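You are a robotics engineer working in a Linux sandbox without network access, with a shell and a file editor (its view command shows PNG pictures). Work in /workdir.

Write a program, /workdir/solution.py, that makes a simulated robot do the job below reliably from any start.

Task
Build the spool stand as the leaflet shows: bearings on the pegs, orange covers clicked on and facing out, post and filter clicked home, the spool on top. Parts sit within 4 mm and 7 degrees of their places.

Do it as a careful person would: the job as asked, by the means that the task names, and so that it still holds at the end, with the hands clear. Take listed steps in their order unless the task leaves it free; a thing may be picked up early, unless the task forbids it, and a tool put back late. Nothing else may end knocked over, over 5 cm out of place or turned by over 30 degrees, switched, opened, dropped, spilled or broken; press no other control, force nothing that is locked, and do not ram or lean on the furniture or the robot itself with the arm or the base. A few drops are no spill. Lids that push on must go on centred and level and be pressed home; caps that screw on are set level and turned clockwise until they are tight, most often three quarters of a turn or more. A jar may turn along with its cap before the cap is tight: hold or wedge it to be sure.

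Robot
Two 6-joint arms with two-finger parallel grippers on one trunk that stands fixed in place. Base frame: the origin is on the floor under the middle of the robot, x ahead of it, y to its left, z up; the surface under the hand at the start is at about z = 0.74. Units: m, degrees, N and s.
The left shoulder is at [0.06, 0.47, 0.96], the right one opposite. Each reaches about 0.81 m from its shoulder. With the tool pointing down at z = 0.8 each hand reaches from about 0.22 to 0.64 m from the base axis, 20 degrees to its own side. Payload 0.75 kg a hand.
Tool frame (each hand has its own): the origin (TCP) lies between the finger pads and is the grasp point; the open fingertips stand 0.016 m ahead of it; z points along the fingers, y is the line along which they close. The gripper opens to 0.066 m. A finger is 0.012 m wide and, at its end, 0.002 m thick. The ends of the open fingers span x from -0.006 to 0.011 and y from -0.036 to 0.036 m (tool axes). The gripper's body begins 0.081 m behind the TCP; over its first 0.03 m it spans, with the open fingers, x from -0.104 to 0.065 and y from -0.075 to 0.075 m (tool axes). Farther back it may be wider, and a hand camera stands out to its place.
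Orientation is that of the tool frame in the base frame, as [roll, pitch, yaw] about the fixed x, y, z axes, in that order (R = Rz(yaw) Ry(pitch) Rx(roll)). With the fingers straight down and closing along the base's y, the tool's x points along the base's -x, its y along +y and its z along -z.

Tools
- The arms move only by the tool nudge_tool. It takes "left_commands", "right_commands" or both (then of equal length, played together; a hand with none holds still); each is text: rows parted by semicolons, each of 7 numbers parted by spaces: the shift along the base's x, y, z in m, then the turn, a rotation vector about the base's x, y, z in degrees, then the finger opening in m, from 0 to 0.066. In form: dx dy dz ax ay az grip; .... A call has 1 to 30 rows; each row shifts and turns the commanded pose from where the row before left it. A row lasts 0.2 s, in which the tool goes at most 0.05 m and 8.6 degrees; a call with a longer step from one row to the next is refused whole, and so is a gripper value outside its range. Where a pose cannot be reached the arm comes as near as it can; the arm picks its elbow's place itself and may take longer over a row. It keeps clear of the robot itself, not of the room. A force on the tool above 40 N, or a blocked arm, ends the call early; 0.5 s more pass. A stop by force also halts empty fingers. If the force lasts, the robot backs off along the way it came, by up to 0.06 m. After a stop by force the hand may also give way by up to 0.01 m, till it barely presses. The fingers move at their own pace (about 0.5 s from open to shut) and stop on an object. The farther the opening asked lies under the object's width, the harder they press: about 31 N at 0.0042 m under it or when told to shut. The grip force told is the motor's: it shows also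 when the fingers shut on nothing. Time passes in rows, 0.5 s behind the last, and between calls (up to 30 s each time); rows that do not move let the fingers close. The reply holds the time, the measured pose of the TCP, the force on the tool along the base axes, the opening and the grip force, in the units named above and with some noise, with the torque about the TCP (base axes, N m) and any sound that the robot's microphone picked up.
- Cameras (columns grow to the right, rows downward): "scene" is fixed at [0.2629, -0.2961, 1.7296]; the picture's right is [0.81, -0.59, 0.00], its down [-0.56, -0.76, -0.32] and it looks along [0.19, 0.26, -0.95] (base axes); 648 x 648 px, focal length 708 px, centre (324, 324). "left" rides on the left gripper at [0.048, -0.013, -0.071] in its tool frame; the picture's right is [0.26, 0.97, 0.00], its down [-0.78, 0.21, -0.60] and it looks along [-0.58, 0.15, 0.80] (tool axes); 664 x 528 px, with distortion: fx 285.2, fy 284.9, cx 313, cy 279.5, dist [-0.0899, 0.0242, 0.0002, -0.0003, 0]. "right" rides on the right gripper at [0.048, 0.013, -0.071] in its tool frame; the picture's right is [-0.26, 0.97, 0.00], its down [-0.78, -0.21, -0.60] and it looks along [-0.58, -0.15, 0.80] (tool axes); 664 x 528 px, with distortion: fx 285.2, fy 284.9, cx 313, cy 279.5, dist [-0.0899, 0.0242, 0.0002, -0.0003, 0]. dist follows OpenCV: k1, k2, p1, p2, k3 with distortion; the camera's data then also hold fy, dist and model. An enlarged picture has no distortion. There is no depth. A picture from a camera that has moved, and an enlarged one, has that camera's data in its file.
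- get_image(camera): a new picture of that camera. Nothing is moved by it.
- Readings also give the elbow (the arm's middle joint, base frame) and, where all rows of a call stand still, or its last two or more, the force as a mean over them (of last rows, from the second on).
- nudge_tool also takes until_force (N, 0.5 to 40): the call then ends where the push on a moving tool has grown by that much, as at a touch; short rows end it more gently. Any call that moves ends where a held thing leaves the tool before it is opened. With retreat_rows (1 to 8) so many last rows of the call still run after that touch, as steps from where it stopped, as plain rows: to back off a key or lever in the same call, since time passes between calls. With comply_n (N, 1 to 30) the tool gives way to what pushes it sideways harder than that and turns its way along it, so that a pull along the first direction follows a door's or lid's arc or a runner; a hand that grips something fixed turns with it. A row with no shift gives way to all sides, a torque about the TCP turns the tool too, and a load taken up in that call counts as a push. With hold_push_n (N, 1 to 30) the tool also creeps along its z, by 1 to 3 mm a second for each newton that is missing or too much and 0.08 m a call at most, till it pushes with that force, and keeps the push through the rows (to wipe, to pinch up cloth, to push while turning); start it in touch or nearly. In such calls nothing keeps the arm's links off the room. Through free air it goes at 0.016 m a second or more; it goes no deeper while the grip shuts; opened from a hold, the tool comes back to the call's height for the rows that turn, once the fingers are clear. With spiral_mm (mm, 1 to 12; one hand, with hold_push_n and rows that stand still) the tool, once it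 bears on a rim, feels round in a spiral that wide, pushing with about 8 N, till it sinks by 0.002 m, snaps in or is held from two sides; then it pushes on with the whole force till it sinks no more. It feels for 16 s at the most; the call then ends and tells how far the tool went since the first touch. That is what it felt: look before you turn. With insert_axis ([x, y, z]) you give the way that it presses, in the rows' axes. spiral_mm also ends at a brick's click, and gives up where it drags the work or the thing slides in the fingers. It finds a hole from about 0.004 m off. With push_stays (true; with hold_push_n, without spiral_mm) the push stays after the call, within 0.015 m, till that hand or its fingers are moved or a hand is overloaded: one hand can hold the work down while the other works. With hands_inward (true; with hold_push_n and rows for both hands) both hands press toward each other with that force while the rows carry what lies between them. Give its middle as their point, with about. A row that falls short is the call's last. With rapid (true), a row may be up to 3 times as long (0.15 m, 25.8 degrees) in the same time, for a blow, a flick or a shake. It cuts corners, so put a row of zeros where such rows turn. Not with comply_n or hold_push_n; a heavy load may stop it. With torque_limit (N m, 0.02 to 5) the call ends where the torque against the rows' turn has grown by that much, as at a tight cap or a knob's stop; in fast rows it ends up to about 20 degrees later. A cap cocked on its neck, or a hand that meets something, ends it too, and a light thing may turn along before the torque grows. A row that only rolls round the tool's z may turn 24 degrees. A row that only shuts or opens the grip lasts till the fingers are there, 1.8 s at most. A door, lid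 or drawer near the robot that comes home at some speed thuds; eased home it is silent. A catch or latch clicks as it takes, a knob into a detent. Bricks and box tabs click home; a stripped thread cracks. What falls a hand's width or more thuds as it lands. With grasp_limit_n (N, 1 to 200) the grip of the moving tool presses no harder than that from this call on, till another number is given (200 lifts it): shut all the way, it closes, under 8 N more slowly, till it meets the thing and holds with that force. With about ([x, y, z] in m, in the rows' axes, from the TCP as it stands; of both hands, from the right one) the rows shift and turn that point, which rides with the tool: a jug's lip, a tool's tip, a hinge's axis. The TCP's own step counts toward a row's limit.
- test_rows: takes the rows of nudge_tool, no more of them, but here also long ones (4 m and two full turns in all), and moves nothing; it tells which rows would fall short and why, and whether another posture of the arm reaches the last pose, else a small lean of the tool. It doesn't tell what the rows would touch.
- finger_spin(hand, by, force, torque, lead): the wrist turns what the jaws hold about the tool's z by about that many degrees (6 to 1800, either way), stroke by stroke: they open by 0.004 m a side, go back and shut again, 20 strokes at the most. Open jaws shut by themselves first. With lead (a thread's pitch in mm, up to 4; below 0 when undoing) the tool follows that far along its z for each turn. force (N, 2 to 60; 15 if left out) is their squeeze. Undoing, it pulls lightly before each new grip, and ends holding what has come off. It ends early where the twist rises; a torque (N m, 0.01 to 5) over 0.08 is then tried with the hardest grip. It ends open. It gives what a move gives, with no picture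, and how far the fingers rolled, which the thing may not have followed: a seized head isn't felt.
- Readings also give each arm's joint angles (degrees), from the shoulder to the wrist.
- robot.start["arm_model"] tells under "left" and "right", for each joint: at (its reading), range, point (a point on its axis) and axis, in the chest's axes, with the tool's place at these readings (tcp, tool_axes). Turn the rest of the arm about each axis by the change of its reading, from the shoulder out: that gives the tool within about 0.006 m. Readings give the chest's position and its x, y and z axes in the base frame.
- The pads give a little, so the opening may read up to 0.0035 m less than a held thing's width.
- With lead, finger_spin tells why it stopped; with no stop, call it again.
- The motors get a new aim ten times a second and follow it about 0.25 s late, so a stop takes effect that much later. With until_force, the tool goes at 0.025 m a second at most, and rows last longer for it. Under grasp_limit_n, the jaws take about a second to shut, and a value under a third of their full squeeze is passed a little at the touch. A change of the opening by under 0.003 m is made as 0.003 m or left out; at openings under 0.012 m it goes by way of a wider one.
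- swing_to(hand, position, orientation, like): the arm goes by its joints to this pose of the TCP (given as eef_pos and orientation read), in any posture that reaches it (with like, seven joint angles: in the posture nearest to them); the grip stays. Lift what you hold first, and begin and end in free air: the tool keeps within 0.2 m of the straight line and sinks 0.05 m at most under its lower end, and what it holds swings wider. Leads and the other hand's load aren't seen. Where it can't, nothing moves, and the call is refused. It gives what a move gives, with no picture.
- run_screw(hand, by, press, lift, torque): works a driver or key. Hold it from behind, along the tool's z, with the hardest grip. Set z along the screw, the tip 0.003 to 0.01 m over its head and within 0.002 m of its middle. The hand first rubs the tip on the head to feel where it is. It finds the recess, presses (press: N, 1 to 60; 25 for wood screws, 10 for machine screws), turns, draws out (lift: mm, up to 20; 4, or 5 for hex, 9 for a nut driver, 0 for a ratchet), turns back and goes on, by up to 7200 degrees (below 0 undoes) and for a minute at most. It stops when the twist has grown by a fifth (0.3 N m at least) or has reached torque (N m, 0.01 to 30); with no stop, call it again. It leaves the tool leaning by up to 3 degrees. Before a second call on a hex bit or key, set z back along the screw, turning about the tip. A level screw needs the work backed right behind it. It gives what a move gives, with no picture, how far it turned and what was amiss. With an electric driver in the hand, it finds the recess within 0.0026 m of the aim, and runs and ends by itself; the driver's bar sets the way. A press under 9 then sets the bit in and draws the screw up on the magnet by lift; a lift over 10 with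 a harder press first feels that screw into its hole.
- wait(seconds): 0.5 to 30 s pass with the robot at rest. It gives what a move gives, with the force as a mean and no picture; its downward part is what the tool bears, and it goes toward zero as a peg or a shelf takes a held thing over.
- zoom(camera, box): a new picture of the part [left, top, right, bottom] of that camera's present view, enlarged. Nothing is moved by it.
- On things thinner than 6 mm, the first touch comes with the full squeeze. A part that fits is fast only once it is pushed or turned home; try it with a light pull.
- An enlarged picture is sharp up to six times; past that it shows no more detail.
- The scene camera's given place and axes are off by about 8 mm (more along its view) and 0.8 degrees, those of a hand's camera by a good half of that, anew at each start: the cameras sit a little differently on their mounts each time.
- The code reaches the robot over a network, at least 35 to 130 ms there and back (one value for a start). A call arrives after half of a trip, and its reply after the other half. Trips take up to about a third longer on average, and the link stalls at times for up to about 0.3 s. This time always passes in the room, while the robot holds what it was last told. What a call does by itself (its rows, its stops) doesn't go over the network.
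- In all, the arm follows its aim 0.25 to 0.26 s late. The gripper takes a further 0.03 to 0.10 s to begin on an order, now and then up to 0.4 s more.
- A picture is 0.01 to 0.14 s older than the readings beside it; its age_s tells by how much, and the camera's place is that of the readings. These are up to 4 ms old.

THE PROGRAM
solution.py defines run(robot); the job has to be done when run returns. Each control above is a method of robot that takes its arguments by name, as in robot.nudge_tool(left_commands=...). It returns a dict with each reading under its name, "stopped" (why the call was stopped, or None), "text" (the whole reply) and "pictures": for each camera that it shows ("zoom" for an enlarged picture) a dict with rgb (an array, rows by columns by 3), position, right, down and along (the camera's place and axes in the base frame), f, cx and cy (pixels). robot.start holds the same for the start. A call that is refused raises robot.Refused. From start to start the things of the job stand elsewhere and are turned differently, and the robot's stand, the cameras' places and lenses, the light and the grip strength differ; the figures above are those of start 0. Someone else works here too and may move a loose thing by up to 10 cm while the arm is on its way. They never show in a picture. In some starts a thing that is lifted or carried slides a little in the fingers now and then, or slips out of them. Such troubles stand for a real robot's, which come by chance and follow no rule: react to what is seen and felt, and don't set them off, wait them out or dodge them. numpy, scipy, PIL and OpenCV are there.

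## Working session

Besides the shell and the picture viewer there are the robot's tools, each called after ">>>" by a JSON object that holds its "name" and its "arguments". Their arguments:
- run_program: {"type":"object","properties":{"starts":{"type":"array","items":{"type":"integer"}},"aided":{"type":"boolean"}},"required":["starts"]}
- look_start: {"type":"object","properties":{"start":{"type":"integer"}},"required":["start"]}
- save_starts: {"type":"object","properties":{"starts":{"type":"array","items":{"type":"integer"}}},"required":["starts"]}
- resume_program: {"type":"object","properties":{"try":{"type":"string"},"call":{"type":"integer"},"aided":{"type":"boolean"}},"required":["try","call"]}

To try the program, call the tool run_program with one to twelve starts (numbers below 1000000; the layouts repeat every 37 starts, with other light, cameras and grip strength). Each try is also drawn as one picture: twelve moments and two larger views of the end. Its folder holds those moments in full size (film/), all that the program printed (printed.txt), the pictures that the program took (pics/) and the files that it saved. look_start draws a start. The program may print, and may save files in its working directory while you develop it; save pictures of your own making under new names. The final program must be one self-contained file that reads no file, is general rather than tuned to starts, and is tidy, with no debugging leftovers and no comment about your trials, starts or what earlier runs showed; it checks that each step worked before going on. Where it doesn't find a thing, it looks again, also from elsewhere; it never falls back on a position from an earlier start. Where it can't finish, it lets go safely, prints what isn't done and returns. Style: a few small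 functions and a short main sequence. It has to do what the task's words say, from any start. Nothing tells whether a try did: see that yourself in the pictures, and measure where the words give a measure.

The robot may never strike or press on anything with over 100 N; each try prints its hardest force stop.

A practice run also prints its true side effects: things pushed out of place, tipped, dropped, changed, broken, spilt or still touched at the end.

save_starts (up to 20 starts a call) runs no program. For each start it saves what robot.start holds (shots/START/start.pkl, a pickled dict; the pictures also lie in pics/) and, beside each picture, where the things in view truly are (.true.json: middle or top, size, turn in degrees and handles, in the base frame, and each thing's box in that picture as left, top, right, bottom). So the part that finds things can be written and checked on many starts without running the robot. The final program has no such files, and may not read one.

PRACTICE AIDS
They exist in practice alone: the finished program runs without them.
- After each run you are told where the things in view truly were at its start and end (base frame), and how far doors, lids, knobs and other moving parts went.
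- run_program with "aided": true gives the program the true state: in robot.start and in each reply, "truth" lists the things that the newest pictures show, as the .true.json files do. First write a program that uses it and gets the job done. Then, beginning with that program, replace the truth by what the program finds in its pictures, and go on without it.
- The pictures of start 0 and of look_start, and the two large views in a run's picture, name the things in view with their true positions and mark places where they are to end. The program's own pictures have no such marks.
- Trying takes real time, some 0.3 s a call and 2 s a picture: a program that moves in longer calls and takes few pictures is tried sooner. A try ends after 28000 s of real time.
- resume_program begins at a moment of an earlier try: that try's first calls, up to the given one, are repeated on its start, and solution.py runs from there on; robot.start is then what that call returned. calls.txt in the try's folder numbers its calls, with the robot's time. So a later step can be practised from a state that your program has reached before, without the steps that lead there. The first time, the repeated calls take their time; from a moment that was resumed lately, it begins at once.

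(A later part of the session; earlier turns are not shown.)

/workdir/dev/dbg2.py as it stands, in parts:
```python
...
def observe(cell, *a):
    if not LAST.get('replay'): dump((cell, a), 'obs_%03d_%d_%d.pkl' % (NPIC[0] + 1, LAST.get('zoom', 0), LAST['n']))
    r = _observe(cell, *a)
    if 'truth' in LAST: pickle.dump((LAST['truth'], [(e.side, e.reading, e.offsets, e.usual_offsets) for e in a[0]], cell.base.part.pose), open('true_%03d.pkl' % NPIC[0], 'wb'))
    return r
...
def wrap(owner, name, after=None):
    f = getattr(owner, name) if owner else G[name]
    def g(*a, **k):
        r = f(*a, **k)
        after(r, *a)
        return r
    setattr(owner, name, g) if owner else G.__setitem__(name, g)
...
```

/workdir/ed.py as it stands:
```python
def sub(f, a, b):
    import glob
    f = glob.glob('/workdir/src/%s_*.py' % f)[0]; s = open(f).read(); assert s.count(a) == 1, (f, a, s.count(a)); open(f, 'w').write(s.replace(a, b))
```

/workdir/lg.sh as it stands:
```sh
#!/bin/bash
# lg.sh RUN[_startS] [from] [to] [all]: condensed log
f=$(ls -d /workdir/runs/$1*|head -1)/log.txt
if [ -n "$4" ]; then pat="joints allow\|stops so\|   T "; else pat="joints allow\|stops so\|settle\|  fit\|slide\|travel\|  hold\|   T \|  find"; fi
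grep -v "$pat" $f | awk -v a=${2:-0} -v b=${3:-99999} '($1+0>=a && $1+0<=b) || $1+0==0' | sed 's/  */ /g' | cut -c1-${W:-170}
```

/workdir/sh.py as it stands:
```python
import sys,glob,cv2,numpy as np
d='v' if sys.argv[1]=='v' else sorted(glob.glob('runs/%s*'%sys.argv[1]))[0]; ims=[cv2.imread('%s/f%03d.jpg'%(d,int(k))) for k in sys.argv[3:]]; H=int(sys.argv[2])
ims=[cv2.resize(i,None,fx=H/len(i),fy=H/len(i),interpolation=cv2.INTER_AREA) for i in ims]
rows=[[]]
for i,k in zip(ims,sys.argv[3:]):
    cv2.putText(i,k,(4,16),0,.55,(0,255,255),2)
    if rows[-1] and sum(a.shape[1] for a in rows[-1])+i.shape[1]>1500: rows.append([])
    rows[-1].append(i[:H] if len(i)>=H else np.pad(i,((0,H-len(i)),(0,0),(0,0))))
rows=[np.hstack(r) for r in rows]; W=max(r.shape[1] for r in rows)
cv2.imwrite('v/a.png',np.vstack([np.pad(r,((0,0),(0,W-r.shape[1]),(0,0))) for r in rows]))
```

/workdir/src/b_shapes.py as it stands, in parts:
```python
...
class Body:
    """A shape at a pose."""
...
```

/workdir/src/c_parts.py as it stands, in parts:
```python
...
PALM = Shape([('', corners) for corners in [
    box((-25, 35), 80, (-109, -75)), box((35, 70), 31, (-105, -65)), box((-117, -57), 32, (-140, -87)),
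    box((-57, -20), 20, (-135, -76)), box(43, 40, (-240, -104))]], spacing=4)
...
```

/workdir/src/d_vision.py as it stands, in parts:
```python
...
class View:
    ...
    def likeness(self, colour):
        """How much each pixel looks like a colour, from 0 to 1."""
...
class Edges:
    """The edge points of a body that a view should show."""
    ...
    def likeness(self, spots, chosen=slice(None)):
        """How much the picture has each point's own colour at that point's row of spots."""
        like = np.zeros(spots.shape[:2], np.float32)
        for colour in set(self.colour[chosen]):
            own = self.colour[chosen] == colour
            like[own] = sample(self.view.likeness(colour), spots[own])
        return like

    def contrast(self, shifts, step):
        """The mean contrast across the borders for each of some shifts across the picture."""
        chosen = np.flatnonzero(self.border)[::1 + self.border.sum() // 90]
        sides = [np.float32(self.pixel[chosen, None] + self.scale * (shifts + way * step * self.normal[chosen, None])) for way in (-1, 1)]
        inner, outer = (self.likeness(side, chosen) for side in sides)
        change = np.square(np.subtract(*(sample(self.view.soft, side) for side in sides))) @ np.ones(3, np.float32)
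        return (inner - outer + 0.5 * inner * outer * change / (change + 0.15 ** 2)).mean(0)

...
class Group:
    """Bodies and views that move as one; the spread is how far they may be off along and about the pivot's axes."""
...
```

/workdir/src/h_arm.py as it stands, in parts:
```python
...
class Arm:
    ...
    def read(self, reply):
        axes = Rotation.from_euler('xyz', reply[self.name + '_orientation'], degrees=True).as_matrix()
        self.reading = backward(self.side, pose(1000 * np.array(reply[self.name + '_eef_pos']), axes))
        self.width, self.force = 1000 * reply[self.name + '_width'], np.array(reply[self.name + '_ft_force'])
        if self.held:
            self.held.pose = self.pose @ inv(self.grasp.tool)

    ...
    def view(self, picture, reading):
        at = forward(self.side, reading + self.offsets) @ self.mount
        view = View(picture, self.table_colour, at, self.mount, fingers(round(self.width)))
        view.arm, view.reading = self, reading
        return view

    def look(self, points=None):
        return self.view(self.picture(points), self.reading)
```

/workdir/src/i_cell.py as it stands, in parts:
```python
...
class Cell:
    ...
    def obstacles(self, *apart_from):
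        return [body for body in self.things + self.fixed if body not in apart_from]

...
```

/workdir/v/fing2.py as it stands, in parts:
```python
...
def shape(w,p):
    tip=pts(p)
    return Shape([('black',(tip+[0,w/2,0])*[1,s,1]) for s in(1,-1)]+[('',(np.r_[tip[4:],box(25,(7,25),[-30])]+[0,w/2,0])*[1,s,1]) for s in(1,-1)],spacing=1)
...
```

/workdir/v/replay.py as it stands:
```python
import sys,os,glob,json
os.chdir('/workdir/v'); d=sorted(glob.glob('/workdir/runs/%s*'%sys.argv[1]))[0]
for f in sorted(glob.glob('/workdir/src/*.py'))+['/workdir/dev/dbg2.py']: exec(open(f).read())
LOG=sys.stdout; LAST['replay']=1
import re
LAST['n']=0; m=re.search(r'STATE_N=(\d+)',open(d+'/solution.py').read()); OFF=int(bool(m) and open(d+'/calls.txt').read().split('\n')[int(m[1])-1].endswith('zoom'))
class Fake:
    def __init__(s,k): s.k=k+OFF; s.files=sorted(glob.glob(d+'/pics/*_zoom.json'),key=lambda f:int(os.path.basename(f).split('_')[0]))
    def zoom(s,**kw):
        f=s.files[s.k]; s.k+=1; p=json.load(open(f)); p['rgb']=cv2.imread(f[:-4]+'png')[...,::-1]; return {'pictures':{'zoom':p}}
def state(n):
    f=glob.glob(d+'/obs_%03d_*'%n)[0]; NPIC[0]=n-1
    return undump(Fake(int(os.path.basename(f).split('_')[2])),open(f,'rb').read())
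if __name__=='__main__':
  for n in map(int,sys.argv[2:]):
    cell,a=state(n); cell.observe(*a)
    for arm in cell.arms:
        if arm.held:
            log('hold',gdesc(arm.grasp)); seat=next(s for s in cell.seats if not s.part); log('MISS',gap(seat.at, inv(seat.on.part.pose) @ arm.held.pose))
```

```bash
cd /workdir && export OMP_NUM_THREADS=1 OPENBLAS_NUM_THREADS=1 && cat > v/t10.py <<'E'
import sys
sys.argv=['x','035_start7']
exec(open('/workdir/v/replay.py').read().split("if __name__")[0])
cell,a=state(12)
eyes,groups,points,reach=a
arm=eyes[0]; view=arm.look(points); base=cell.base.part
print(reach, view.f, view.size)
e=Edges(view,base,cell.obstacles(base)); print(e.count,e.border.sum(),e.scale,set(e.colour))
shifts = np.stack(np.meshgrid(*[np.linspace(-reach, reach, 17)] * 2), 2).reshape(-1, 2)
c=e.contrast(shifts,reach/8).reshape(17,17)
np.set_printoptions(precision=2,linewidth=200); print(c)
ims=[np.uint8(view.likeness(k)*255) for k in ('wood','black')]
cv2.imwrite('a.png',np.hstack(ims))
print(arm.table_colour)
E
python3 v/t10.py
```

```text
36 958.1 [664 524]
632 420 2.066291741892086 {np.str_('wood'), np.str_('black'), np.str_('any')}
[[-0.08 -0.08 -0.03  0.    0.09  0.12  0.15  0.15  0.27  0.3   0.17  0.17  0.16  0.03  0.03  0.05  0.08]
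 [-0.07 -0.07 -0.05 -0.03  0.08  0.12  0.15  0.11  0.19  0.34  0.31  0.17  0.17  0.02  0.01  0.05  0.09]
 [-0.06 -0.03 -0.06 -0.05  0.09  0.12  0.13  0.1   0.17  0.4   0.39  0.19  0.16  0.06  0.06  0.06  0.08]
 [-0.02  0.06  0.06  0.03  0.13  0.17  0.17  0.09  0.19  0.39  0.47  0.26  0.15  0.06  0.07  0.07  0.09]
 [ 0.    0.11  0.09  0.04  0.05  0.22  0.23  0.27  0.34  0.5   0.6   0.37  0.09  0.09  0.1   0.07  0.06]
 [ 0.02  0.05 -0.   -0.08 -0.07  0.15  0.23  0.29  0.37  0.53  0.77  0.63  0.25  0.21  0.16  0.15  0.12]
 [ 0.05  0.08  0.1  -0.   -0.01  0.14  0.15  0.12  0.24  0.37  0.71  0.67  0.28  0.23  0.19  0.17  0.15]
 [ 0.05  0.06  0.05 -0.03 -0.02  0.11  0.17  0.21  0.26  0.4   0.62  0.55  0.1   0.09  0.1   0.09  0.12]
 [ 0.04  0.02  0.01 -0.03 -0.03  0.06  0.13  0.18  0.23  0.37  0.57  0.41  0.11  0.14  0.14  0.17  0.14]
 [ 0.07  0.05 -0.01 -0.02 -0.08 -0.06  0.08  0.16  0.22  0.32  0.46  0.34  0.18  0.1   0.13  0.14  0.15]
 [ 0.05  0.05 -0.02 -0.04 -0.04 -0.03  0.09  0.16  0.23  0.23  0.24  0.31  0.22  0.1   0.09  0.12  0.1 ]
 [ 0.02  0.02 -0.   -0.02 -0.02  0.01  0.11  0.17  0.23  0.2   0.23  0.33  0.27  0.1   0.08  0.06  0.05]
 [ 0.03  0.04  0.01  0.   -0.02 -0.    0.11  0.2   0.26  0.21  0.19  0.28  0.25  0.11  0.14  0.08  0.07]
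 [ 0.04  0.03  0.01  0.   -0.03  0.02  0.12  0.2   0.21  0.18  0.13  0.23  0.25  0.18  0.14  0.08  0.08]
 [ 0.01  0.03  0.03  0.02  0.02  0.04  0.11  0.19  0.15  0.16  0.11  0.11  0.24  0.23  0.1   0.07  0.08]
 [ 0.01  0.04  0.06  0.05  0.    0.05  0.12  0.16  0.1   0.16  0.07  0.07  0.19  0.2   0.09  0.09  0.08]
 [ 0.01  0.01  0.07  0.09  0.04  0.08  0.14  0.13  0.1   0.07  0.01  0.04  0.15  0.15  0.06  0.07  0.05]]
[205. 170. 152.]
```

View /workdir/v/a.png

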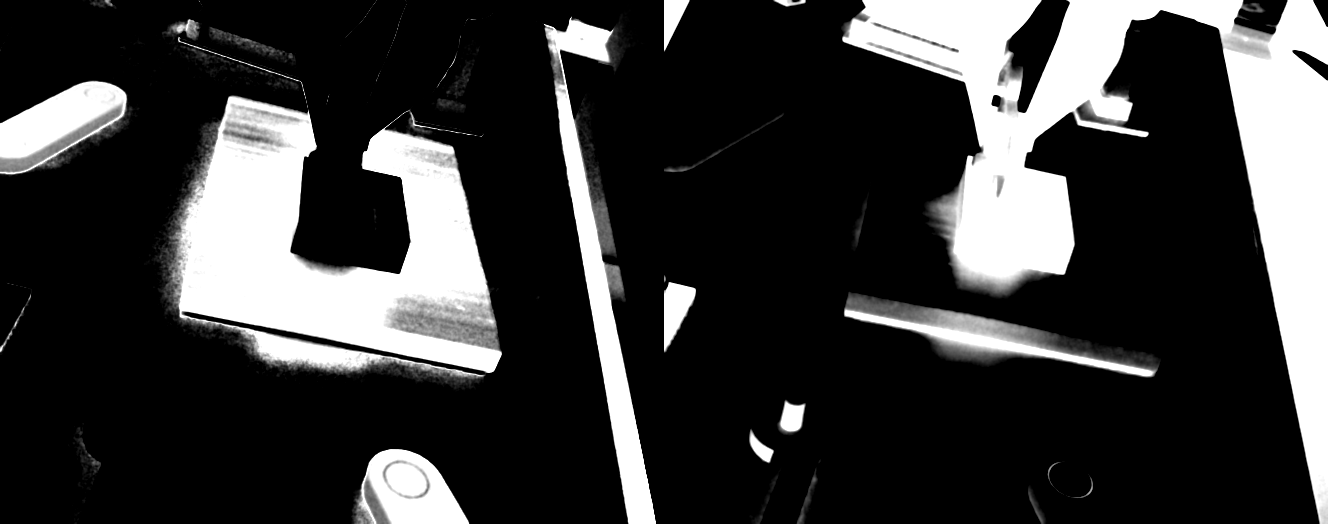

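```bash
cd /workdir && export OMP_NUM_THREADS=1 OPENBLAS_NUM_THREADS=1 && cat > v/t10.py <<'E'
import sys
sys.argv=['x','035_start7']
exec(open('/workdir/v/replay.py').read().split("if __name__")[0])
cell,a=state(12)
wrap(None,'align',lambda r,v,b,w,*o: print('align',w,r, [x.shape.name for x in b]))
_m=Group.move
def mv(s,step): _m(s,step); print('  move',len(s.members),s.total)
Group.move=mv
cell.observe(*a)
E
python3 v/t10.py | head -60
```

```text
align 36 (np.float64(0.7728382349014282), array([-5.3, -7. , 13.7])) ['base']
  move 2 [-12.8  -6.   -8.    0.    0.    0. ]
align 8 (0.0, array([0., 0., 0.])) ['base']
  move 2 [-12.8  -6.   -8.    0.    0.    0. ]
  move 1 [0. 0. 0. 0. 0. 0.]
  move 2 [0. 0. 0. 0. 0. 0.]
  move 1 [0. 0. 0. 0. 0. 0.]
  move 2 [0. 0. 0. 0. 0. 0.]
  move 1 [0. 0. 0. 0. 0. 0.]
  move 2 [0. 0. 0. 0. 0. 0.]
  move 1 [0. 0. 0. 0. 0. 0.]
  move 2 [0. 0. 0. 0. 0. 0.]
  move 1 [0. 0. 0. 0. 0. 0.]
  move 2 [0. 0. 0. 0. 0. 0.]
  move 1 [0. 0. 0. 0. 0. 0.]
  move 2 [0. 0. 0. 0. 0. 0.]
  move 1 [0. 0. 0. 0. 0. 0.]
  move 2 [0. 0. 0. 0. 0. 0.]
  move 1 [0. 0. 0. 0. 0. 0.]
  move 2 [0. 0. 0. 0. 0. 0.]
  move 1 [-0. -0. -0. -0. -0.  0.]
  move 2 [ 2.4 -2.   0.1 -0.2 -0.2 -0.1]
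  move 1 [-0. -0. -0. -0. -0.  0.]
  move 2 [ 3.8 -3.2  0.1 -0.3 -0.4 -0.2]
  move 1 [-0.  -0.  -0.  -0.  -0.   0.1]
  move 2 [ 4.5 -4.   0.3 -0.4 -0.4 -0.3]
  move 1 [-0.  -0.  -0.  -0.  -0.   0.1]
  move 2 [ 5.  -4.5  0.1 -0.5 -0.4 -0.3]
  move 1 [-0.  -0.  -0.  -0.  -0.   0.1]
  move 2 [ 5.2 -4.5 -0.1 -0.5 -0.4 -0.3]
  move 1 [-0.  -0.  -0.  -0.  -0.   0.1]
  move 2 [ 5.4 -4.6 -0.4 -0.5 -0.4 -0.3]
  move 1 [-0.  -0.  -0.  -0.  -0.   0.1]
  move 2 [ 5.2 -4.9 -0.5 -0.4 -0.4 -0.4]
  move 1 [-0.  -0.  -0.  -0.  -0.   0.1]
  move 2 [ 5.2 -5.  -0.7 -0.4 -0.4 -0.5]
  move 1 [-0.  -0.  -0.  -0.  -0.   0.1]
  move 2 [ 5.9 -4.7 -0.8 -0.4 -0.4 -0.4]
  move 1 [-0.  -0.  -0.  -0.  -0.   0.1]
  move 2 [ 6.5 -4.6 -1.  -0.5 -0.5 -0.4]
  move 1 [-0.  -0.  -0.  -0.  -0.   0.1]
  move 2 [ 6.6 -4.6 -1.1 -0.4 -0.5 -0.4]
  move 1 [-0.  -0.  -0.  -0.  -0.   0.1]
  move 2 [ 6.9 -4.4 -1.3 -0.4 -0.5 -0.4]
  move 1 [-0.  -0.  -0.  -0.  -0.   0.1]
  move 2 [ 6.9 -4.4 -1.5 -0.4 -0.5 -0.4]
  move 1 [-0.  -0.  -0.  -0.  -0.   0.1]
  move 2 [ 7.  -4.2 -1.7 -0.3 -0.5 -0.4]
  move 1 [-0. -0. -0. -0. -0.  0.]
  move 2 [ 7.2 -4.  -1.8 -0.3 -0.5 -0.4]
  move 1 [-0. -0. -0. -0. -0.  0.]
  move 2 [ 7.3 -3.7 -1.9 -0.3 -0.5 -0.4]
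   0     0   fit f012  bas 0.08 L[ 7.3 -3.7 -1.9 -0.3 -0.5 -0.4]
```

```bash
cd /workdir && export OMP_NUM_THREADS=1 OPENBLAS_NUM_THREADS=1 && python3 - <<'E'
from ed import sub
sub('i',"""        others = self.obstacles(*bodies) + tips + [Body(PALM, arm.pose) for arm in self.arms]
""","""        palms = {arm: Body(PALM, arm.pose) for arm in self.arms}
        others = [*self.obstacles(*bodies), *tips, *palms.values()]
""")
sub('i',"(view, tip, arm.held) if body]","(view, tip, palms[arm], arm.held) if body]")
E
python3 v/replay.py 035_start7 12 15 18; W=200 ./lg.sh 035_start6 270 372 all
```

```text
   0     0   fit f012  bas 0.93 L[-4.2 -4.6 -5.9 1.1 -1.2 -0.3]
   0     0 hold at [6.1 6.2 7.2] z [-0. -1.  0.] y [ 0. -0. -1.] w 15 tw 0
   0     0 MISS [-0.5  0.7 20.8  0.   0.4 -0. ]
   0     1   fit f015  bas 0.93 L[-4.4 -5.2 -6.3 1.1 -1.1 -0.3]
   0     1 hold at [6.1 6.2 7.5] z [-0. -1.  0.] y [ 0. -0. -1.] w 15 tw 0
   0     1 MISS [-0.7  1.9 22.6  0.4 -0.2  0.4]
   0     1   fit f018  bas 0.91 L[-4.4 -5.5 -6.5 1.2 -1.2 -0.3]
   0     1 hold at [6.1 6.3 7.6] z [-0. -1.  0.] y [-0. -0. -1.] w 15 tw 0
   0     1 MISS [ 0.1 -0.9 23.9 -0.   0.2  0.1]
 270 117 travel right [ 549.4 -115.1 812.3] miss [ 0.3 0.7 3.3 0.5 -0.1 -0. ] q [ 33. 43. 77. 15. 31. -25.]
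 271 118 fit f061 bea 0.75 bea[-2.4 -0.4 0. 0. -0. -0. ] R[-0.5 -1. 1.8 0.2 0.3 -0.1]
 272 118 slide right [ 556.3 -105.1 788.1] miss [-0.2 -0.1 -0.1 -0.2 -0.2 0.2] F [-10.1 -7.9 4.7]
 272 118 settle right True miss [-0.2 -0.1 -0.1 -0.2 -0.2 0.2] F [-10.1 -7.9 4.7]
 273 118 fit f062 bea 0.91 bea[ 0. 0.6 -0. -0.1 0.1 1.1]
 274 118 slide right [563.7 -96.2 769. ] miss [-0.4 0.9 0. 0. 0.1 -0. ] F [-12.7 -8.3 4. ]
 274 118 settle right True miss [-0.4 0.9 0. 0. 0.1 -0. ] F [-12.7 -8.3 4. ]
 275 118 fit f063 bea 0.93
 278 118 settle right True miss [ 0.5 -0.6 -0. -0.2 0.2 -0.1] F [-3.3 -2.1 -0.6]
 279 118 grip right 0 20.7 F [-3.4 -1.6 0.2]
 280 118 slide right [564. -97.1 789. ] miss [-2. -1.7 -7.3 -0.7 0.8 0.1] F [ 3.7 3.8 -8.7]
 281 118 slide right [562. -98.8 816.6] miss [ 1.8 0.5 0.7 0.2 -0.7 0. ] F [ 4.8 2.4 -7.7]
 282 118 fit f064 bea 0.91
 282 118 hold right at [-0.6 -1.8 13. ] z [ 0.1 0.5 -0.9] y [-1. 0.3 0. ] w 22 tw 0
 282 131 route bearing 7.7 1 at [-0.6 -1.8 13. ] z [ 0.1 0.5 -0.9] y [-1. 0.3 0. ] w 22 tw 0 => at [ -6.6 1.8 -14.1] z [ 0.2 -0.1 1. ] y [0.3 1. 0. ] w 22 tw 0
 283 131 travel right [398.4 16.3 887.5] miss [ 2.6 0. 6.7 0.7 -0.5 0.1] q [ 39. 43. 89. 100. 58. 52.]
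 284 131 travel left [410.9 91.6 912.3] miss [-0.5 -2. 1.5 0.2 0.2 0.2] q [ 27. 33. 103. 93. 66. -38.]
 286 132 fit f065 bea 0.80 bea[-0.2 -0.1 0. -0. -0.8 0. ] L[ 0. -1.3 -0. 0.2 0.2 -0.1] R[-1.2 0. 0.6 0.1 -0.1 -0.1]
 287 132 slide left [407.1 65.2 903. ] miss [-1.7 -0.6 -0.1 -0.3 -0.4 -0.1] F [-9.2 6.5 4.1]
 290 132 settle left True miss [ 0.4 0.9 -0. -0.1 0. 0.3] F [-1.2 0.6 -1.8]
 292 132 fit f066 bea 0.86
 293 132 slide left [403.8 44. 897.7] miss [-1.5 -1.3 1.5 0. -0.1 -0.6] F [-8.2 6.8 4.4]
 295 132 settle left True miss [-0. -0.1 0. 0.3 -0.2 -0.4] F [ 0.7 0.6 -0.8]
 297 133 fit f067 bea 0.92 fin 0.66 fin 0.64
 298 133 settle left True miss [-0.2 0.8 0.7 -0.3 -0.1 0.7] F [ 3.5 -1.1 -2. ]
 299 133 grip left 0 20.7 F [-2.2 0.3 -0.5]
 300 133 grip right 34 33.7 F [-0.7 0.7 3.4]
 301 133 slide right [407.2 -26.9 903.6] miss [ 1.1 -3.2 -7.2 -0.6 0.7 -0.6] F [ 9.7 7.4 -7.5]
 302 133 travel right [ 290. -400. 1040.] miss [ 0.5 0.3 -4.8 -0.2 0. -0.2] q [ 18. -24. 119. -1. 83. 18.]
 303 133 fit f068 bea 0.94
 303 133 hold left at [ -6.9 1.8 -14.5] z [ 0.2 -0.1 1. ] y [ 0.3 1. -0. ] w 22 tw 0
 303 134 route bearing 4.9 -1 at [ -6.9 1.8 -14.5] z [ 0.2 -0.1 1. ] y [ 0.3 1. -0. ] w 22 tw 0 => at [ -6.7 -11.7 -2.6] z [ 0.5 0.8 -0.3] y [ 0.9 -0.5 -0. ] w 22 tw 0
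 304 134 travel left [402.3 38.7 889.3] miss [ 1.3 -0.4 -0.6 -0.3 -0. 0.1] q [ 39. 29. 97. 70. 40. -31.]
 306 134 travel right [398.9 -17.3 922.4] miss [-1.3 0.7 3.7 0.4 -0.2 -0.2] q [ 42. 27. 93. 62. 40. -106.]
 308 134 fit f069 bea 0.87 R[ 1.2 0.3 0.3 -0. -0.7 -0.6] L[-0.2 -0.5 -1.1 1.1 0.3 0.1]
 309 134 slide right [399.1 4.7 905.8] miss [-1.4 -0.5 0.5 0.1 0.2 0.3] F [-8.4 -8.6 1.6]
 311 134 settle right True miss [-0.1 -0.6 1. 0.1 0. -0. ] F [-1.2 -0.6 -1.7]
 313 135 fit f070 bea 0.92
 314 135 slide right [399.1 21.1 891.2] miss [-0.9 -0.1 0.5 -0.1 0. 0.1] F [-6.9 -8.2 3.5]
 314 135 settle right True miss [-0.9 -0.1 0.5 -0.1 0. 0.1] F [-6.9 -8.2 3.5]
 316 135 fit f071 bea 0.96 fin 0.83 fin 0.95
 317 135 settle right True miss [-0.6 -0. -0.3 -1. -0.4 -0.4] F [-5.4 -3.5 -1.4]
 318 135 grip right 0 20.7 F [2.2 0.3 0. ]
 319 135 grip left 34 33.7 F [-0.1 -0.5 -6.1]
 320 135 slide left [402.8 73.6 917.8] miss [ 1.1 0.8 -0.9 0.1 0.1 0.2] F [10. -8.5 -4.9]
 321 135 travel left [ 290. 400. 1040.] miss [-0.9 2. -1.7 0.2 0.3 0.5] q [ 17. -24. 118. -1. 84. 18.]
 322 135 fit f072 bea 0.91 bea[-0.5 -0.1 0.5 0. -1.1 0.1]
 322 135 hold right at [ -6.8 -12. -2.3] z [ 0.5 0.8 -0.2] y [ 0.9 -0.5 0. ] w 22 tw 0
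 322 135 route bearing 1.3 1 at [ -6.8 -12. -2.3] z [ 0.5 0.8 -0.2] y [ 0.9 -0.5 0. ] w 22 tw 0 => None
 324 136 travel right [ 540. -195.8 846.3] miss [ 2.5 -1.1 -0.4 0.1 -0.3 -0.4] q [ 36. 43. 68. -20. 64. 24.]
 325 136 fit f073 bas 0.94 fra 0.87 fra 0.97 bea 0.43 bea 0.61 fra[-0.2 -0.1 1.3 2.7 0. -0. ] bea[ 0.1 -0.2 0.2 0. 5.4 -0.1] R[ 0.3 0.5 1.4 -0. 0.1 -0.1]
 326 136 travel left [526.9 2.4 967.3] miss [ 0.1 -1. 4.3 0.1 -0.7 -0. ] q [ 32. 44. 75. 108. 52. 52.]
 327 136 slide right [ 537.4 -197.3 801.5] miss [-1.6 1.4 -0.3 0. 0.6 0.1] F [3.5 1. 3.9]
 328 137 fit f074 bas 0.90 fra 0.07 bea 0.09 L[ 2. -3.6 3.6 -0.6 -0.5 -1. ]
 330 137 fit f075 bas 0.92 fra 0.73 fra 0.87 bea 0.26 bea 0.79 fin 0.72 bas[ 1.6 1.3 0. 0. 0. -0.1] fra[0.4 0.5 0.5 2.3 0.1 0.2] bea[ 0.6 0. -1. 0. -3.2 0.1] R[-0.6 0.9 -0.8 0. -0.3 0. ] L[-1.6 0.4 1.
 330 137 MISS [ 1.4 0.1 17.2 -2.4 0.7 -0. ] tilt 90 92
 336 138 settle right False miss [-1. -0.6 -1. 0.1 -1.7 0.4] F [-1.8 -1.7 0.1]
 338 138 fit f076 bas 0.93 fra 0.65 fra 0.87 bea 0.00 bea 0.75 fin 0.70 bas[-0.4 0.8 0. 0. -0. 0.1] fra[ 0.1 0.1 0.6 2.1 -0. 0. ] bea[ 0. -0. -0.1 0. 1.8 0.1]
 338 138 MISS [-0.4 -1.2 13.2 0.1 -0.1 -0.4] tilt 92 92
 340 138 settle right False miss [ 0.3 -0.6 -0.7 -1.4 0. -0.2] F [1. 1.6 0. ]
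 342 139 fit f077 bas 0.95 fra 0.69 fra 0.86 bea 0.00 bea 0.74 fin 0.71 fra[ 0. -0.2 -1.5 -2.9 0. 0. ]
 342 139 MISS [-0.2 -2.4 12.8 5.4 -0.3 -1.2] tilt 93 87
 348 139 settle right False miss [ 1.9 -0.2 0.2 -1.9 1.8 -1.4] F [ 2.2 1.3 -0.5]
 350 140 fit f078 bas 0.91 fra 0.67 fra 0.87 bea 0.24 bea 0.80 fin 0.70 bea[-0.2 -0. 0.1 0. -0.9 0.1]
 350 140 MISS [-1.2 1.2 14.8 -1.5 -1.6 -1.5] tilt 89 90
 356 140 settle right False miss [-0.4 0.3 0.6 -1.3 -1.1 0.2] F [-0.4 -0.7 -0.1]
 358 141 fit f079 bas 0.92 fra 0.67 fra 0.88 bea 0.06 bea 0.75 fin 0.74
 358 141 MISS [ 0.3 0.5 13.6 -0.1 0. -1.5] tilt 90 90
 359 141 settle right True miss [ 0.3 0.3 -0.1 -1.5 -0. -0.2] F [7.4 5.6 0.2]
 361 142 fit f080 bas 0.91 fra 0.67 fra 0.86 bea 0.10 bea 0.73 fin 0.73
 361 142 MISS [ 0.4 -0.2 11.6 0.7 -0.3 -1.5] tilt 91 90
 363 142 settle right False miss [ 1.4 0.6 -0.1 -2. 0.5 -0.4] F [ 1.8 -1.2 0.2]
 365 143 fit f081 bas 0.92 fra 0.70 fra 0.87 bea 0.10 bea 0.75 fin 0.72 fra[-0. -0.3 -1.2 -2.6 0.3 -0.2]
 365 143 MISS [ 0.3 -0.3 11.3 3.4 -0.1 -1.5] tilt 91 87
 366 143 slide right [ 528.6 -197.1 802.2] miss [ 0.2 -0.1 0.1 0. -0.1 0.1] F [ 9.6 5.5 -0.7]
 367 143 grip right 30 30.7 F [ 3.5 3.8 -2.5]
 368 143 slide right [ 512.1 -188.8 843.3] miss [-2.8 1.8 -1.6 -0.2 0.5 0.4] F [ 8.2 6.2 -5.7]
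 370 144 fit f082 bas 0.94 fra 0.70 fra 0.76 bea 0.42 bea 0.12 fin 0.91 bas[-1.4 -3.1 -0. 0. -0. -0.2] fra[-0.1 0.4 1.2 2.3 -0.1 0.1] bea[ 0. -0. -4. -0.1 -0.8 -0. ] R[ 1.1 -2.4 0.6 -0. 0.4 -0. ] L[ 0
 370 144 TROUBLE the bearing is not where it should be < gauge < g
 371 144 grip left 66 65.9 F [-11.9 9.1 3.1]
 372 144 grip left 66 65.9 F [-11.6 9.2 3.1]
```

```bash
cd /workdir && python3 sh.py 035_start6 370 79 80 81 82
```

```text
(no output)
```

View /workdir/v/a.png

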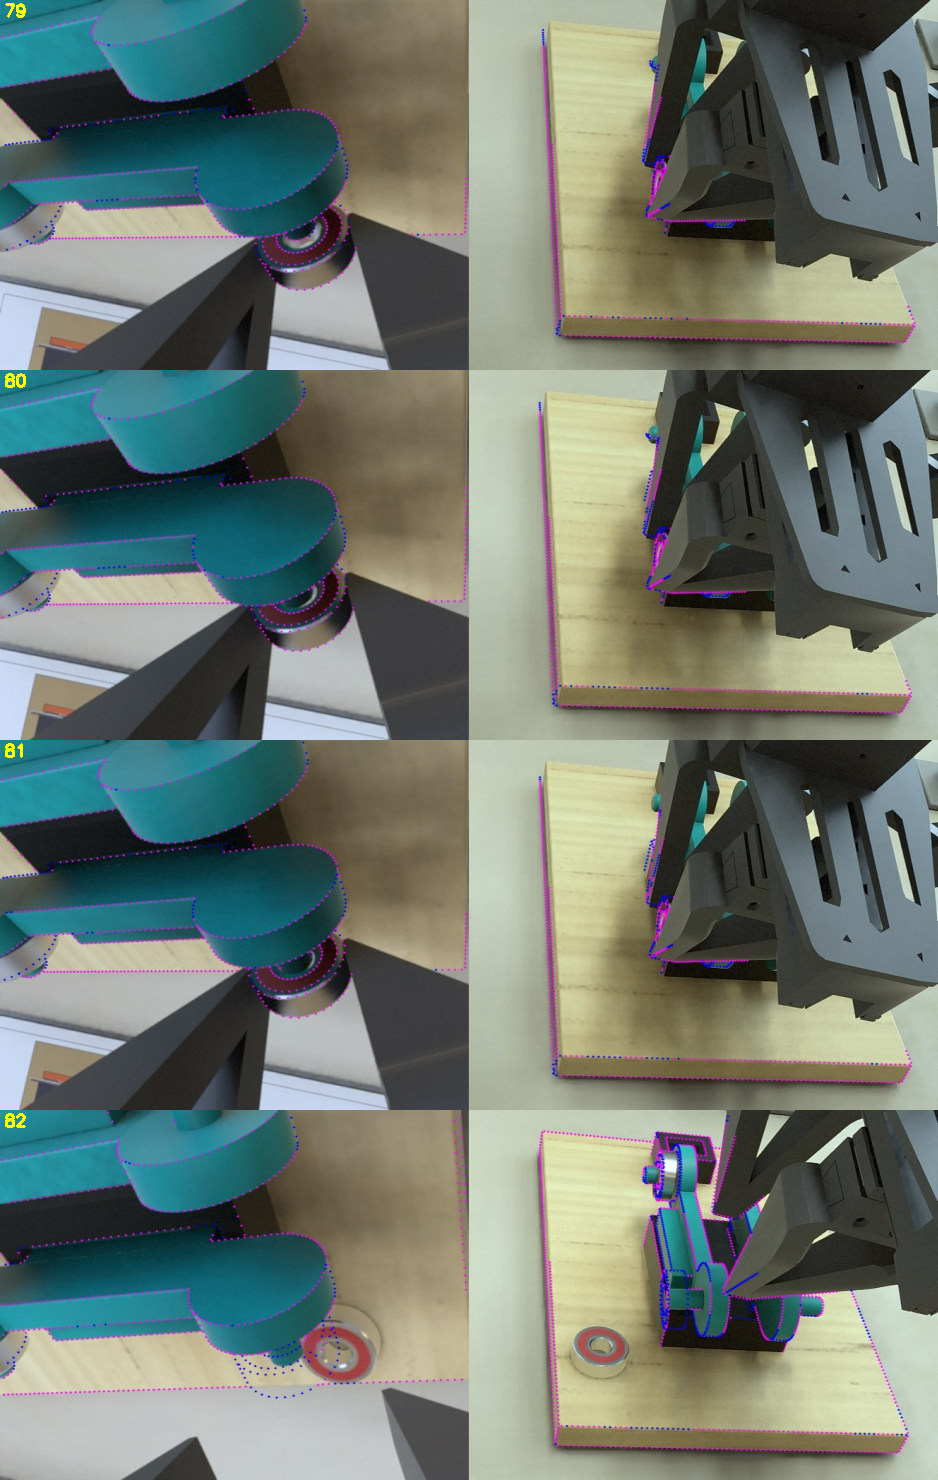

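```bash
cd /workdir && W=200 ./lg.sh 035_start6 395 560 all | grep -v "travel"
```

```text
 396 154 offsets [-1.3 -0. -0.2 1.6 -0.3 -2.2] [ 0.9 0. -0.4 -2.8 -1.8 -2.9]
 396 156 find bearing 1
 396 161 find post in its holder 1 0.61[ 381. -452. 777.]
 396 169 find bearing 6 0.47[ 552. -197. 758.] 0.39[ 541. -193. 771.] 0.28[544. -51. 770.] 0.26[530. 11. 770.] 0.25[533. -2. 770.] 0.25[541. -37. 770.]
 396 169 SURVEY base[ 518. -272. 759.] choc[ 522. -482. 750.] spoo[ 523. -482. 817.] leaf[ 792. -217. 872.] rack[548. -19. 746.] cove[349. -46. 744.] cove[ 308. -204. 744.] filt[ 294. -327. 751.] bear
 396 198 route bearing 9.2 1 at [ 0. 2.1 13.4] z [-0. -0.5 -0.9] y [ 1. -0. 0.] w 22 tw 0 => at [ 6.8 -0. -14.1] z [-0.3 0. 1. ] y [-0. -1. 0.] w 22 tw 0
 398 198 fit f083 bea 0.76 bea[-2. -1.5 0. 0. -0. -0.2] R[-0.5 0.2 2.6 -0. -0.1 -0. ]
 399 198 slide right [540. -51.5 788.2] miss [ 1.3 -1.1 0.6 0.1 -0.2 -0.1] F [-10.5 -10.4 2.7]
 402 198 settle right True miss [ 0.7 0.4 0.3 0.7 -0. 0.4] F [ 4.3 5. -0.3]
 403 198 fit f084 bea 0.86
 404 198 slide right [549.6 -46.1 769.2] miss [-0.3 -0.7 -1. -0.1 -0. 0.1] F [-11. -10.9 4.7]
 406 198 settle right True miss [-0.1 0.2 -0.4 0.2 0.3 -0.1] F [-8. -6.1 0.5]
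 407 198 fit f085 bea 0.90
 407 198 settle right True miss [-0. 0.4 -0.3 0.2 0.2 -0.3] F [-8. -6.1 0.5]
 408 198 grip right 0 20.7 F [-5.3 -5.5 0.5]
 409 198 slide right [549.3 -45.9 788.7] miss [-1. -1.3 -4.5 0.1 0.3 -0. ] F [14.2 13.7 -8.8]
 410 198 slide right [548.4 -47.2 819.3] miss [ 1.7 -0.3 0.8 0. -0.3 -0.3] F [ 8.2 7.3 -7.5]
 411 199 fit f086 bea 0.93
 411 199 hold right at [ 0.1 2. 13. ] z [ 0. -0.5 -0.9] y [ 1. -0. 0.] w 22 tw 0
 411 210 route bearing 7.6 1 at [ 0.1 2. 13. ] z [ 0. -0.5 -0.9] y [ 1. -0. 0.] w 22 tw 0 => at [ 6.8 -0. -14.1] z [-0.3 0. 1. ] y [-0. -1. 0.] w 22 tw 0
 415 211 fit f087 bea 0.85 bea[-0.2 -0.1 0.2 -0.1 -1. 0. ] L[-0.4 -1.4 0.4 0.5 -0. 0.1] R[-1. -0.2 1.1 0. 0.2 -0. ]
 416 211 slide left [404.6 64.5 894.7] miss [-1.8 -3. -0.2 -0.1 0. -0.3] F [-7.6 5.9 4.8]
 419 211 settle left False miss [ 0.7 0.7 1.1 -0.4 0.2 -0.1] F [0.3 0.6 0.6]
 421 211 fit f088 bea 0.88
 422 211 slide left [401.6 42.9 889.6] miss [-2.3 -1.2 0.2 -0.3 -0.2 -0.1] F [-7.9 6.2 4.6]
 423 211 settle left True miss [-1.1 0.3 -0.2 -0.2 0. 0.2] F [-1.4 0.9 -1.1]
 425 211 fit f089 bea 0.94 fin 0.63 fin 0.51
 428 211 settle left True miss [-0.1 0.8 0.5 -0.4 -0.3 1. ] F [ 1.6 -0.7 -2.8]
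 429 211 grip left 0 20.7 F [-3.6 1.9 -0.1]
 430 211 grip right 34 33.7 F [12.2 8. -8.3]
 431 211 slide right [404.7 -28.1 897.1] miss [ 0.9 -1.8 -0.3 0.2 0.2 -0.2] F [10.3 6.7 -8. ]
 433 212 fit f090 bea 0.93
 433 212 hold left at [ 6.8 0. -14.6] z [-0.3 -0. 1. ] y [-0. -1. -0.] w 22 tw 0
 433 213 route bearing 4.9 -1 at [ 6.8 0. -14.6] z [-0.3 -0. 1. ] y [-0. -1. -0.] w 22 tw 0 => at [ 3.5 13. -2.6] z [-0.2 -0.9 -0.3] y [-1. 0.3 -0. ] w 22 tw 0
 438 214 fit f091 bea 0.87 R[ 1.1 0.4 0.7 -0.2 -0.7 -0.4] L[-0.4 -0.8 -1.1 1. 0.2 0.3]
 439 214 slide right [399.3 5.1 905.3] miss [-0.4 -1.4 0.7 0.3 0. 0.2] F [-7.6 -8.4 2.4]
 441 214 settle right True miss [ 0.1 -0.2 0.9 0.3 0.2 -0.6] F [-2.5 -3. -0.1]
 443 214 fit f092 bea 0.93
 444 214 slide right [399.6 21.4 890.7] miss [-0. 3. 0.4 0.1 -0.1 -0. ] F [-7.1 -9.1 3.1]
 446 214 settle right True miss [ 0.3 -0.4 0.1 -0.1 0.1 0.6] F [ 2.7 1. -2.6]
 448 214 fit f093 bea 0.95 fin 0.78 fin 0.95
 448 214 settle right True miss [ 0.1 0.2 0.2 -0.6 -0.6 0. ] F [ 2.7 1. -2.6]
 449 214 grip right 0 20.7 F [ 0.6 -0.5 0.4]
 450 214 grip left 34 33.7 F [-1.5 0. -1.5]
 451 214 slide left [403.4 74.1 917.3] miss [-0.1 1.1 1.1 -0.1 -0.1 0.1] F [10. -8.1 -4.7]
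 453 215 fit f094 bea 0.92 bea[-0.1 -0.1 0.3 0. -0.8 0.1]
 453 215 hold right at [ 3.4 13.3 -2.6] z [-0.3 -0.9 -0.2] y [-1. 0.3 0. ] w 22 tw 0
 453 215 route bearing 1.3 1 at [ 3.4 13.3 -2.6] z [-0.3 -0.9 -0.2] y [-1. 0.3 0. ] w 22 tw 0 => None
 456 215 fit f095 bas 0.93 fra 0.83 fra 0.97 bea 0.32 bea 0.61 bas[-1.1 -0.1 0. 0. -0. 0.1] fra[-0.6 -0. 1.2 2.5 0. 0.1] bea[-0.1 -0.2 0.5 0. 5.4 -0.1] R[-0.2 0.4 1.3 0.2 -0. -0. ]
 458 216 slide right [ 538.5 -197.3 802.2] miss [-0.4 -0.3 1. -0.1 -0.1 -0.1] F [1.6 1.1 3.8]
 459 216 fit f096 bas 0.90 fra 0.06 bea 0.10 fra[-0.1 -0.1 0. -1.2 -0.8 0.6] L[ 1.4 -3.8 2. -0.3 0.1 -0.9]
 461 217 fit f097 bas 0.88 fra 0.71 fra 0.88 bea 0.30 bea 0.78 fin 0.72 bas[ 2. 0.7 0. 0. 0. -0.1] fra[-0.3 0.3 -0.1 1.7 -0.1 -0.1] fra[-0.1 -0.3 1.3 0.7 -0.2 -0.1] bea[ 0.5 0.1 -1.6 -0. -4.2 -0. ] L[
 461 217 MISS [-0.4 1.2 18.3 -3.9 0.7 -0.2] tilt 88 92
 462 217 slide right [ 537.8 -197.1 801.7] miss [ 0.1 0.5 -1.1 -0. 0.2 0.1] F [-11.8 -8. 1.9]
 464 217 settle right True miss [-0.2 -0.1 0.1 -0.8 -0.3 -0.1] F [-2.7 -3.3 0.1]
 466 218 fit f098 bas 0.91 fra 0.76 fra 0.92 bea 0.06 bea 0.81 fin 0.64 fra[0.2 0.5 0.3 2.2 0.2 0.2] fra[-0.3 0.1 0.9 0.2 0.1 -0.2] R[ 0. 1. -0.8 -0.6 0.3 -0.4] L[-0.6 -0.4 1.2 -0.2 -0.2 -0.2]
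 466 218 MISS [ 0.4 0.3 16. -0.7 0.2 -0.7] tilt 91 92
 467 218 settle right True miss [ 0.7 0.2 0.4 -0.7 -0.4 -0.1] F [-1.7 -1.3 0.1]
 469 219 fit f099 bas 0.93 fra 0.75 fra 0.92 bea 0.06 bea 0.81 fin 0.66 bas[ 0. 0.9 0. -0. -0. 0.1] fra[0.3 0.5 0.4 2.2 0.2 0.2] R[-0.3 0.9 -0.3 0. 0.1 -0.1] L[-0.5 0.1 1.1 0. -0.3 -0.1]
 469 219 MISS [-0.2 0.4 14.5 -0. -0.2 -0.8] tilt 92 92
 470 219 settle right True miss [-0.1 0.3 -0.1 -0.8 0.4 -0.3] F [ 0.8 -0.2 0.2]
 472 220 fit f100 bas 0.91 fra 0.72 fra 0.89 bea 0.06 bea 0.79 fin 0.62 fra[0.3 0.5 0.5 2.2 0.2 0.2] bea[-0.2 -0.1 -0.1 0. 2.2 0.1]
 472 220 MISS [ 0.1 -0.5 12. 2.9 -0.8 -0.6] tilt 95 92
 474 220 settle right False miss [ 2.3 0.9 -0.6 -1.5 2.6 -1.1] F [6.4 5.9 0. ]
 476 221 fit f101 bas 0.92 fra 0.68 fra 0.91 bea 0.00 bea 0.78 fin 0.63 fra[0.3 0.6 0.6 2.3 0.1 0.2]
 476 221 MISS [ 0.2 -0.5 11.9 3. -1.3 -0.5] tilt 95 92
 477 221 slide right [ 532.9 -195.7 801.9] miss [0. 0. 0. 0. 0. 0.] F [1.1 0. 0.3]
 478 221 grip right 30 30.0 F [ 5.7 4. -0.5]
 479 221 slide right [ 520.6 -187.1 844.4] miss [ 0.4 -1. -2.1 -0. 0.2 0. ] F [ 1.7 0.9 -7. ]
 481 222 fit f102 bas 0.89 fra 0.72 fra 0.78 bea 0.39 bea 0.07 fin 0.83 bas[-1.9 -2.5 -0. 0. -0. -0.1] fra[-0.1 0.5 1.2 2.3 -0.1 0.1] bea[-0. -0. 0.8 -0. -0.1 0. ] R[ 1. -2.4 1.6 0.2 0.2 0.2] L[ 0.7 -
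 481 222 TROUBLE the bearing is not where it should be < gauge < g
 482 222 grip left 66 65.9 F [-11.6 8.8 1.6]
 483 222 grip left 66 65.9 F [-12.2 9.9 3.8]
 484 222 slide left [527.1 46. 976.7] miss [ 0.9 0.3 -3.2 -0.1 0.2 0.3] F [13. -9. -7.4]
 485 222 grip right 30 30.0 F [ 3.3 1.9 -6.3]
 486 222 grip right 30 30.0 F [ 2.4 2.2 -7.3]
 487 222 slide right [ 509.1 -182.4 883.8] miss [-1.1 2. 0.5 0. -0. 0.1] F [ 0.9 0.4 -6.9]
 507 234 offsets [-1.3 -0. -0.2 1.5 -0.2 -2.2] [ 0.9 0. -0.4 -2.8 -1.8 -2.9]
 507 236 find bearing 1
 507 246 find bearing 6 0.34[ 554. -195. 770.] 0.29[ 541. -193. 770.] 0.28[ 546. -206. 766.] 0.27[ 566. -198. 766.] 0.26[533. -2. 770.] 0.25[531. 12. 771.]
 507 246 SURVEY base[ 520. -272. 759.] choc[ 522. -482. 750.] spoo[ 524. -482. 817.] leaf[ 792. -217. 872.] rack[548. -19. 746.] cove[350. -45. 744.] cove[ 309. -203. 744.] filt[ 295. -327. 750.] bear
 507 275 route bearing 8.9 1 at [-0.4 -0.7 13.6] z [-0.1 -0.2 -1. ] y [ 0.9 -0.5 0. ] w 22 tw 0 => at [ 2.9 -1.7 -15.6] z [-0.4 0.2 0.9] y [0.5 0.9 0. ] w 22 tw 0
 509 275 fit f103 bea 0.86 R[-1. 0.2 -2.4 -0.4 -0.4 0. ]
 510 275 slide right [ 549.8 -197.8 805.3] miss [ 2.4 -0.2 -0.4 -0.3 -0.2 0. ] F [-11.4 -6.1 3.2]
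 511 275 settle right True miss [-0.5 -0.2 -0.8 -0.2 0.7 -0.1] F [-5.1 -1.9 -1.3]
 512 275 fit f104 bea 0.90
 513 275 slide right [ 554.8 -195.4 784. ] miss [ 2. 1. -0.1 0. -0.1 -0.1] F [-7.7 -3.5 3.8]
 515 275 settle right True miss [-0. 0.4 -0.7 -0.1 0.5 0. ] F [-2.2 -1. -0.7]
 516 275 fit f105 bea 0.90 bea[-0.1 -0.1 -0. 0.1 -0. 1. ]
 516 275 settle right True miss [ 0.1 0.5 -0.6 -0.3 0.5 -0.9] F [-2.2 -1. -0.7]
 517 275 grip right 0 21.1 F [-6. -3.5 0.3]
 518 275 slide right [ 553.6 -195.3 803.7] miss [-1. -0.4 -2.1 -0.1 0.3 0. ] F [ 4.2 2.1 -7.8]
 519 275 slide right [ 552.6 -195.7 836.6] miss [-0.6 -1. -0.7 -0.1 -0. -0.1] F [ 0.5 -0.2 -7.5]
 520 275 fit f106 bea 0.87 bea[-0.8 -0.1 -0.3 -0.1 -0.7 0. ]
 520 275 hold right at [-0. -0.2 13.1] z [-0.1 -0.2 -1. ] y [ 0.9 -0.5 -0. ] w 22 tw 0
 520 291 route bearing 7.9 1 at [-0. -0.2 13.1] z [-0.1 -0.2 -1. ] y [ 0.9 -0.5 -0. ] w 22 tw 0 => at [ 5.9 -3.4 -14.1] z [-0.2 0.1 1. ] y [-0.5 -0.9 0. ] w 22 tw 0
 525 291 fit f107 bea 0.54 bea[-0.1 -0.1 -1.4 -0. -2.7 -0.1] L[ 0.9 7.2 1.4 -1.2 0.1 0.1] R[ 7.3 1.2 -0.7 -0.1 0.4 0. ]
 526 291 slide left [402.3 66.3 903.9] miss [-2.2 -0.9 0.5 0.2 -0.1 -0.1] F [-8.4 4.4 5.1]
 528 291 settle left True miss [ 0.2 0.9 -0.5 0.5 -0. 0.4] F [-0.2 0.2 -1.9]
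 530 292 fit f108 bea 0.59 bea[ 0.3 -0.1 0. -0. 2.8 0. ]
 531 292 slide left [399.5 44. 901.7] miss [10.2 7.2 1.2 -0.3 0.1 1. ] F [-8.9 10. 5.1]
 534 292 settle left False miss [ 8.9 6.6 -0.9 0.5 -0.6 3.8] F [ 0.4 9.7 -0.2]
 536 292 fit f109 bea 0.56 fin 0.27 fin 0.15
 537 292 slide left [411.6 34.5 897.8] miss [11.6 7.1 1.9 0.1 -0.4 1.5] F [-7. 17. 7.3]
 540 292 settle left False miss [ 9.7 7.7 0. 0.1 -0.2 2.5] F [ 5.2 13.4 -0.1]
 541 292 grip left 0 0.0 F [-3.7 2.7 1.4]
 541 292 TROUBLE the grip on the bearing missed < take < hand_over
 542 292 grip left 0 0.0 F [-3. 3. 1.9]
 543 292 grip left 12.0 11.1 F [-6.5 5.3 5.4]
 544 292 > heard: thud, thud
 544 292 slide left [395.7 46.9 910.4] miss [-34.6 -26. -0.1 0.1 0.1 -4.2] F [ 9.4 -8.7 -7.8]
 545 292 grip right 0 20.7 F [-0.8 -1.6 -0.7]
 546 292 slide right [397.4 15.9 929.8] miss [-0.8 -1.3 -1.5 0.2 -0.3 -0.2] F [ 9.7 6.7 -8.2]
 550 294 slide right [450. -60. 759.7] miss [-0.1 0.8 1.7 0.1 -0.1 -0. ] F [-1.1 -0.2 8. ]
 551 294 grip right 34 32.9 F [-1.5 -1.3 9. ]
 552 294 slide right [438. -60.1 804.4] miss [-1.5 0.1 -4. -0.1 -0.1 0.1] F [11.1 12.6 -6.6]
 552 294 SET DOWN right
```

```bash
cd /workdir && python3 sh.py 035_start6 370 103 105 106 107 108 109
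```

```text
(no output)
```

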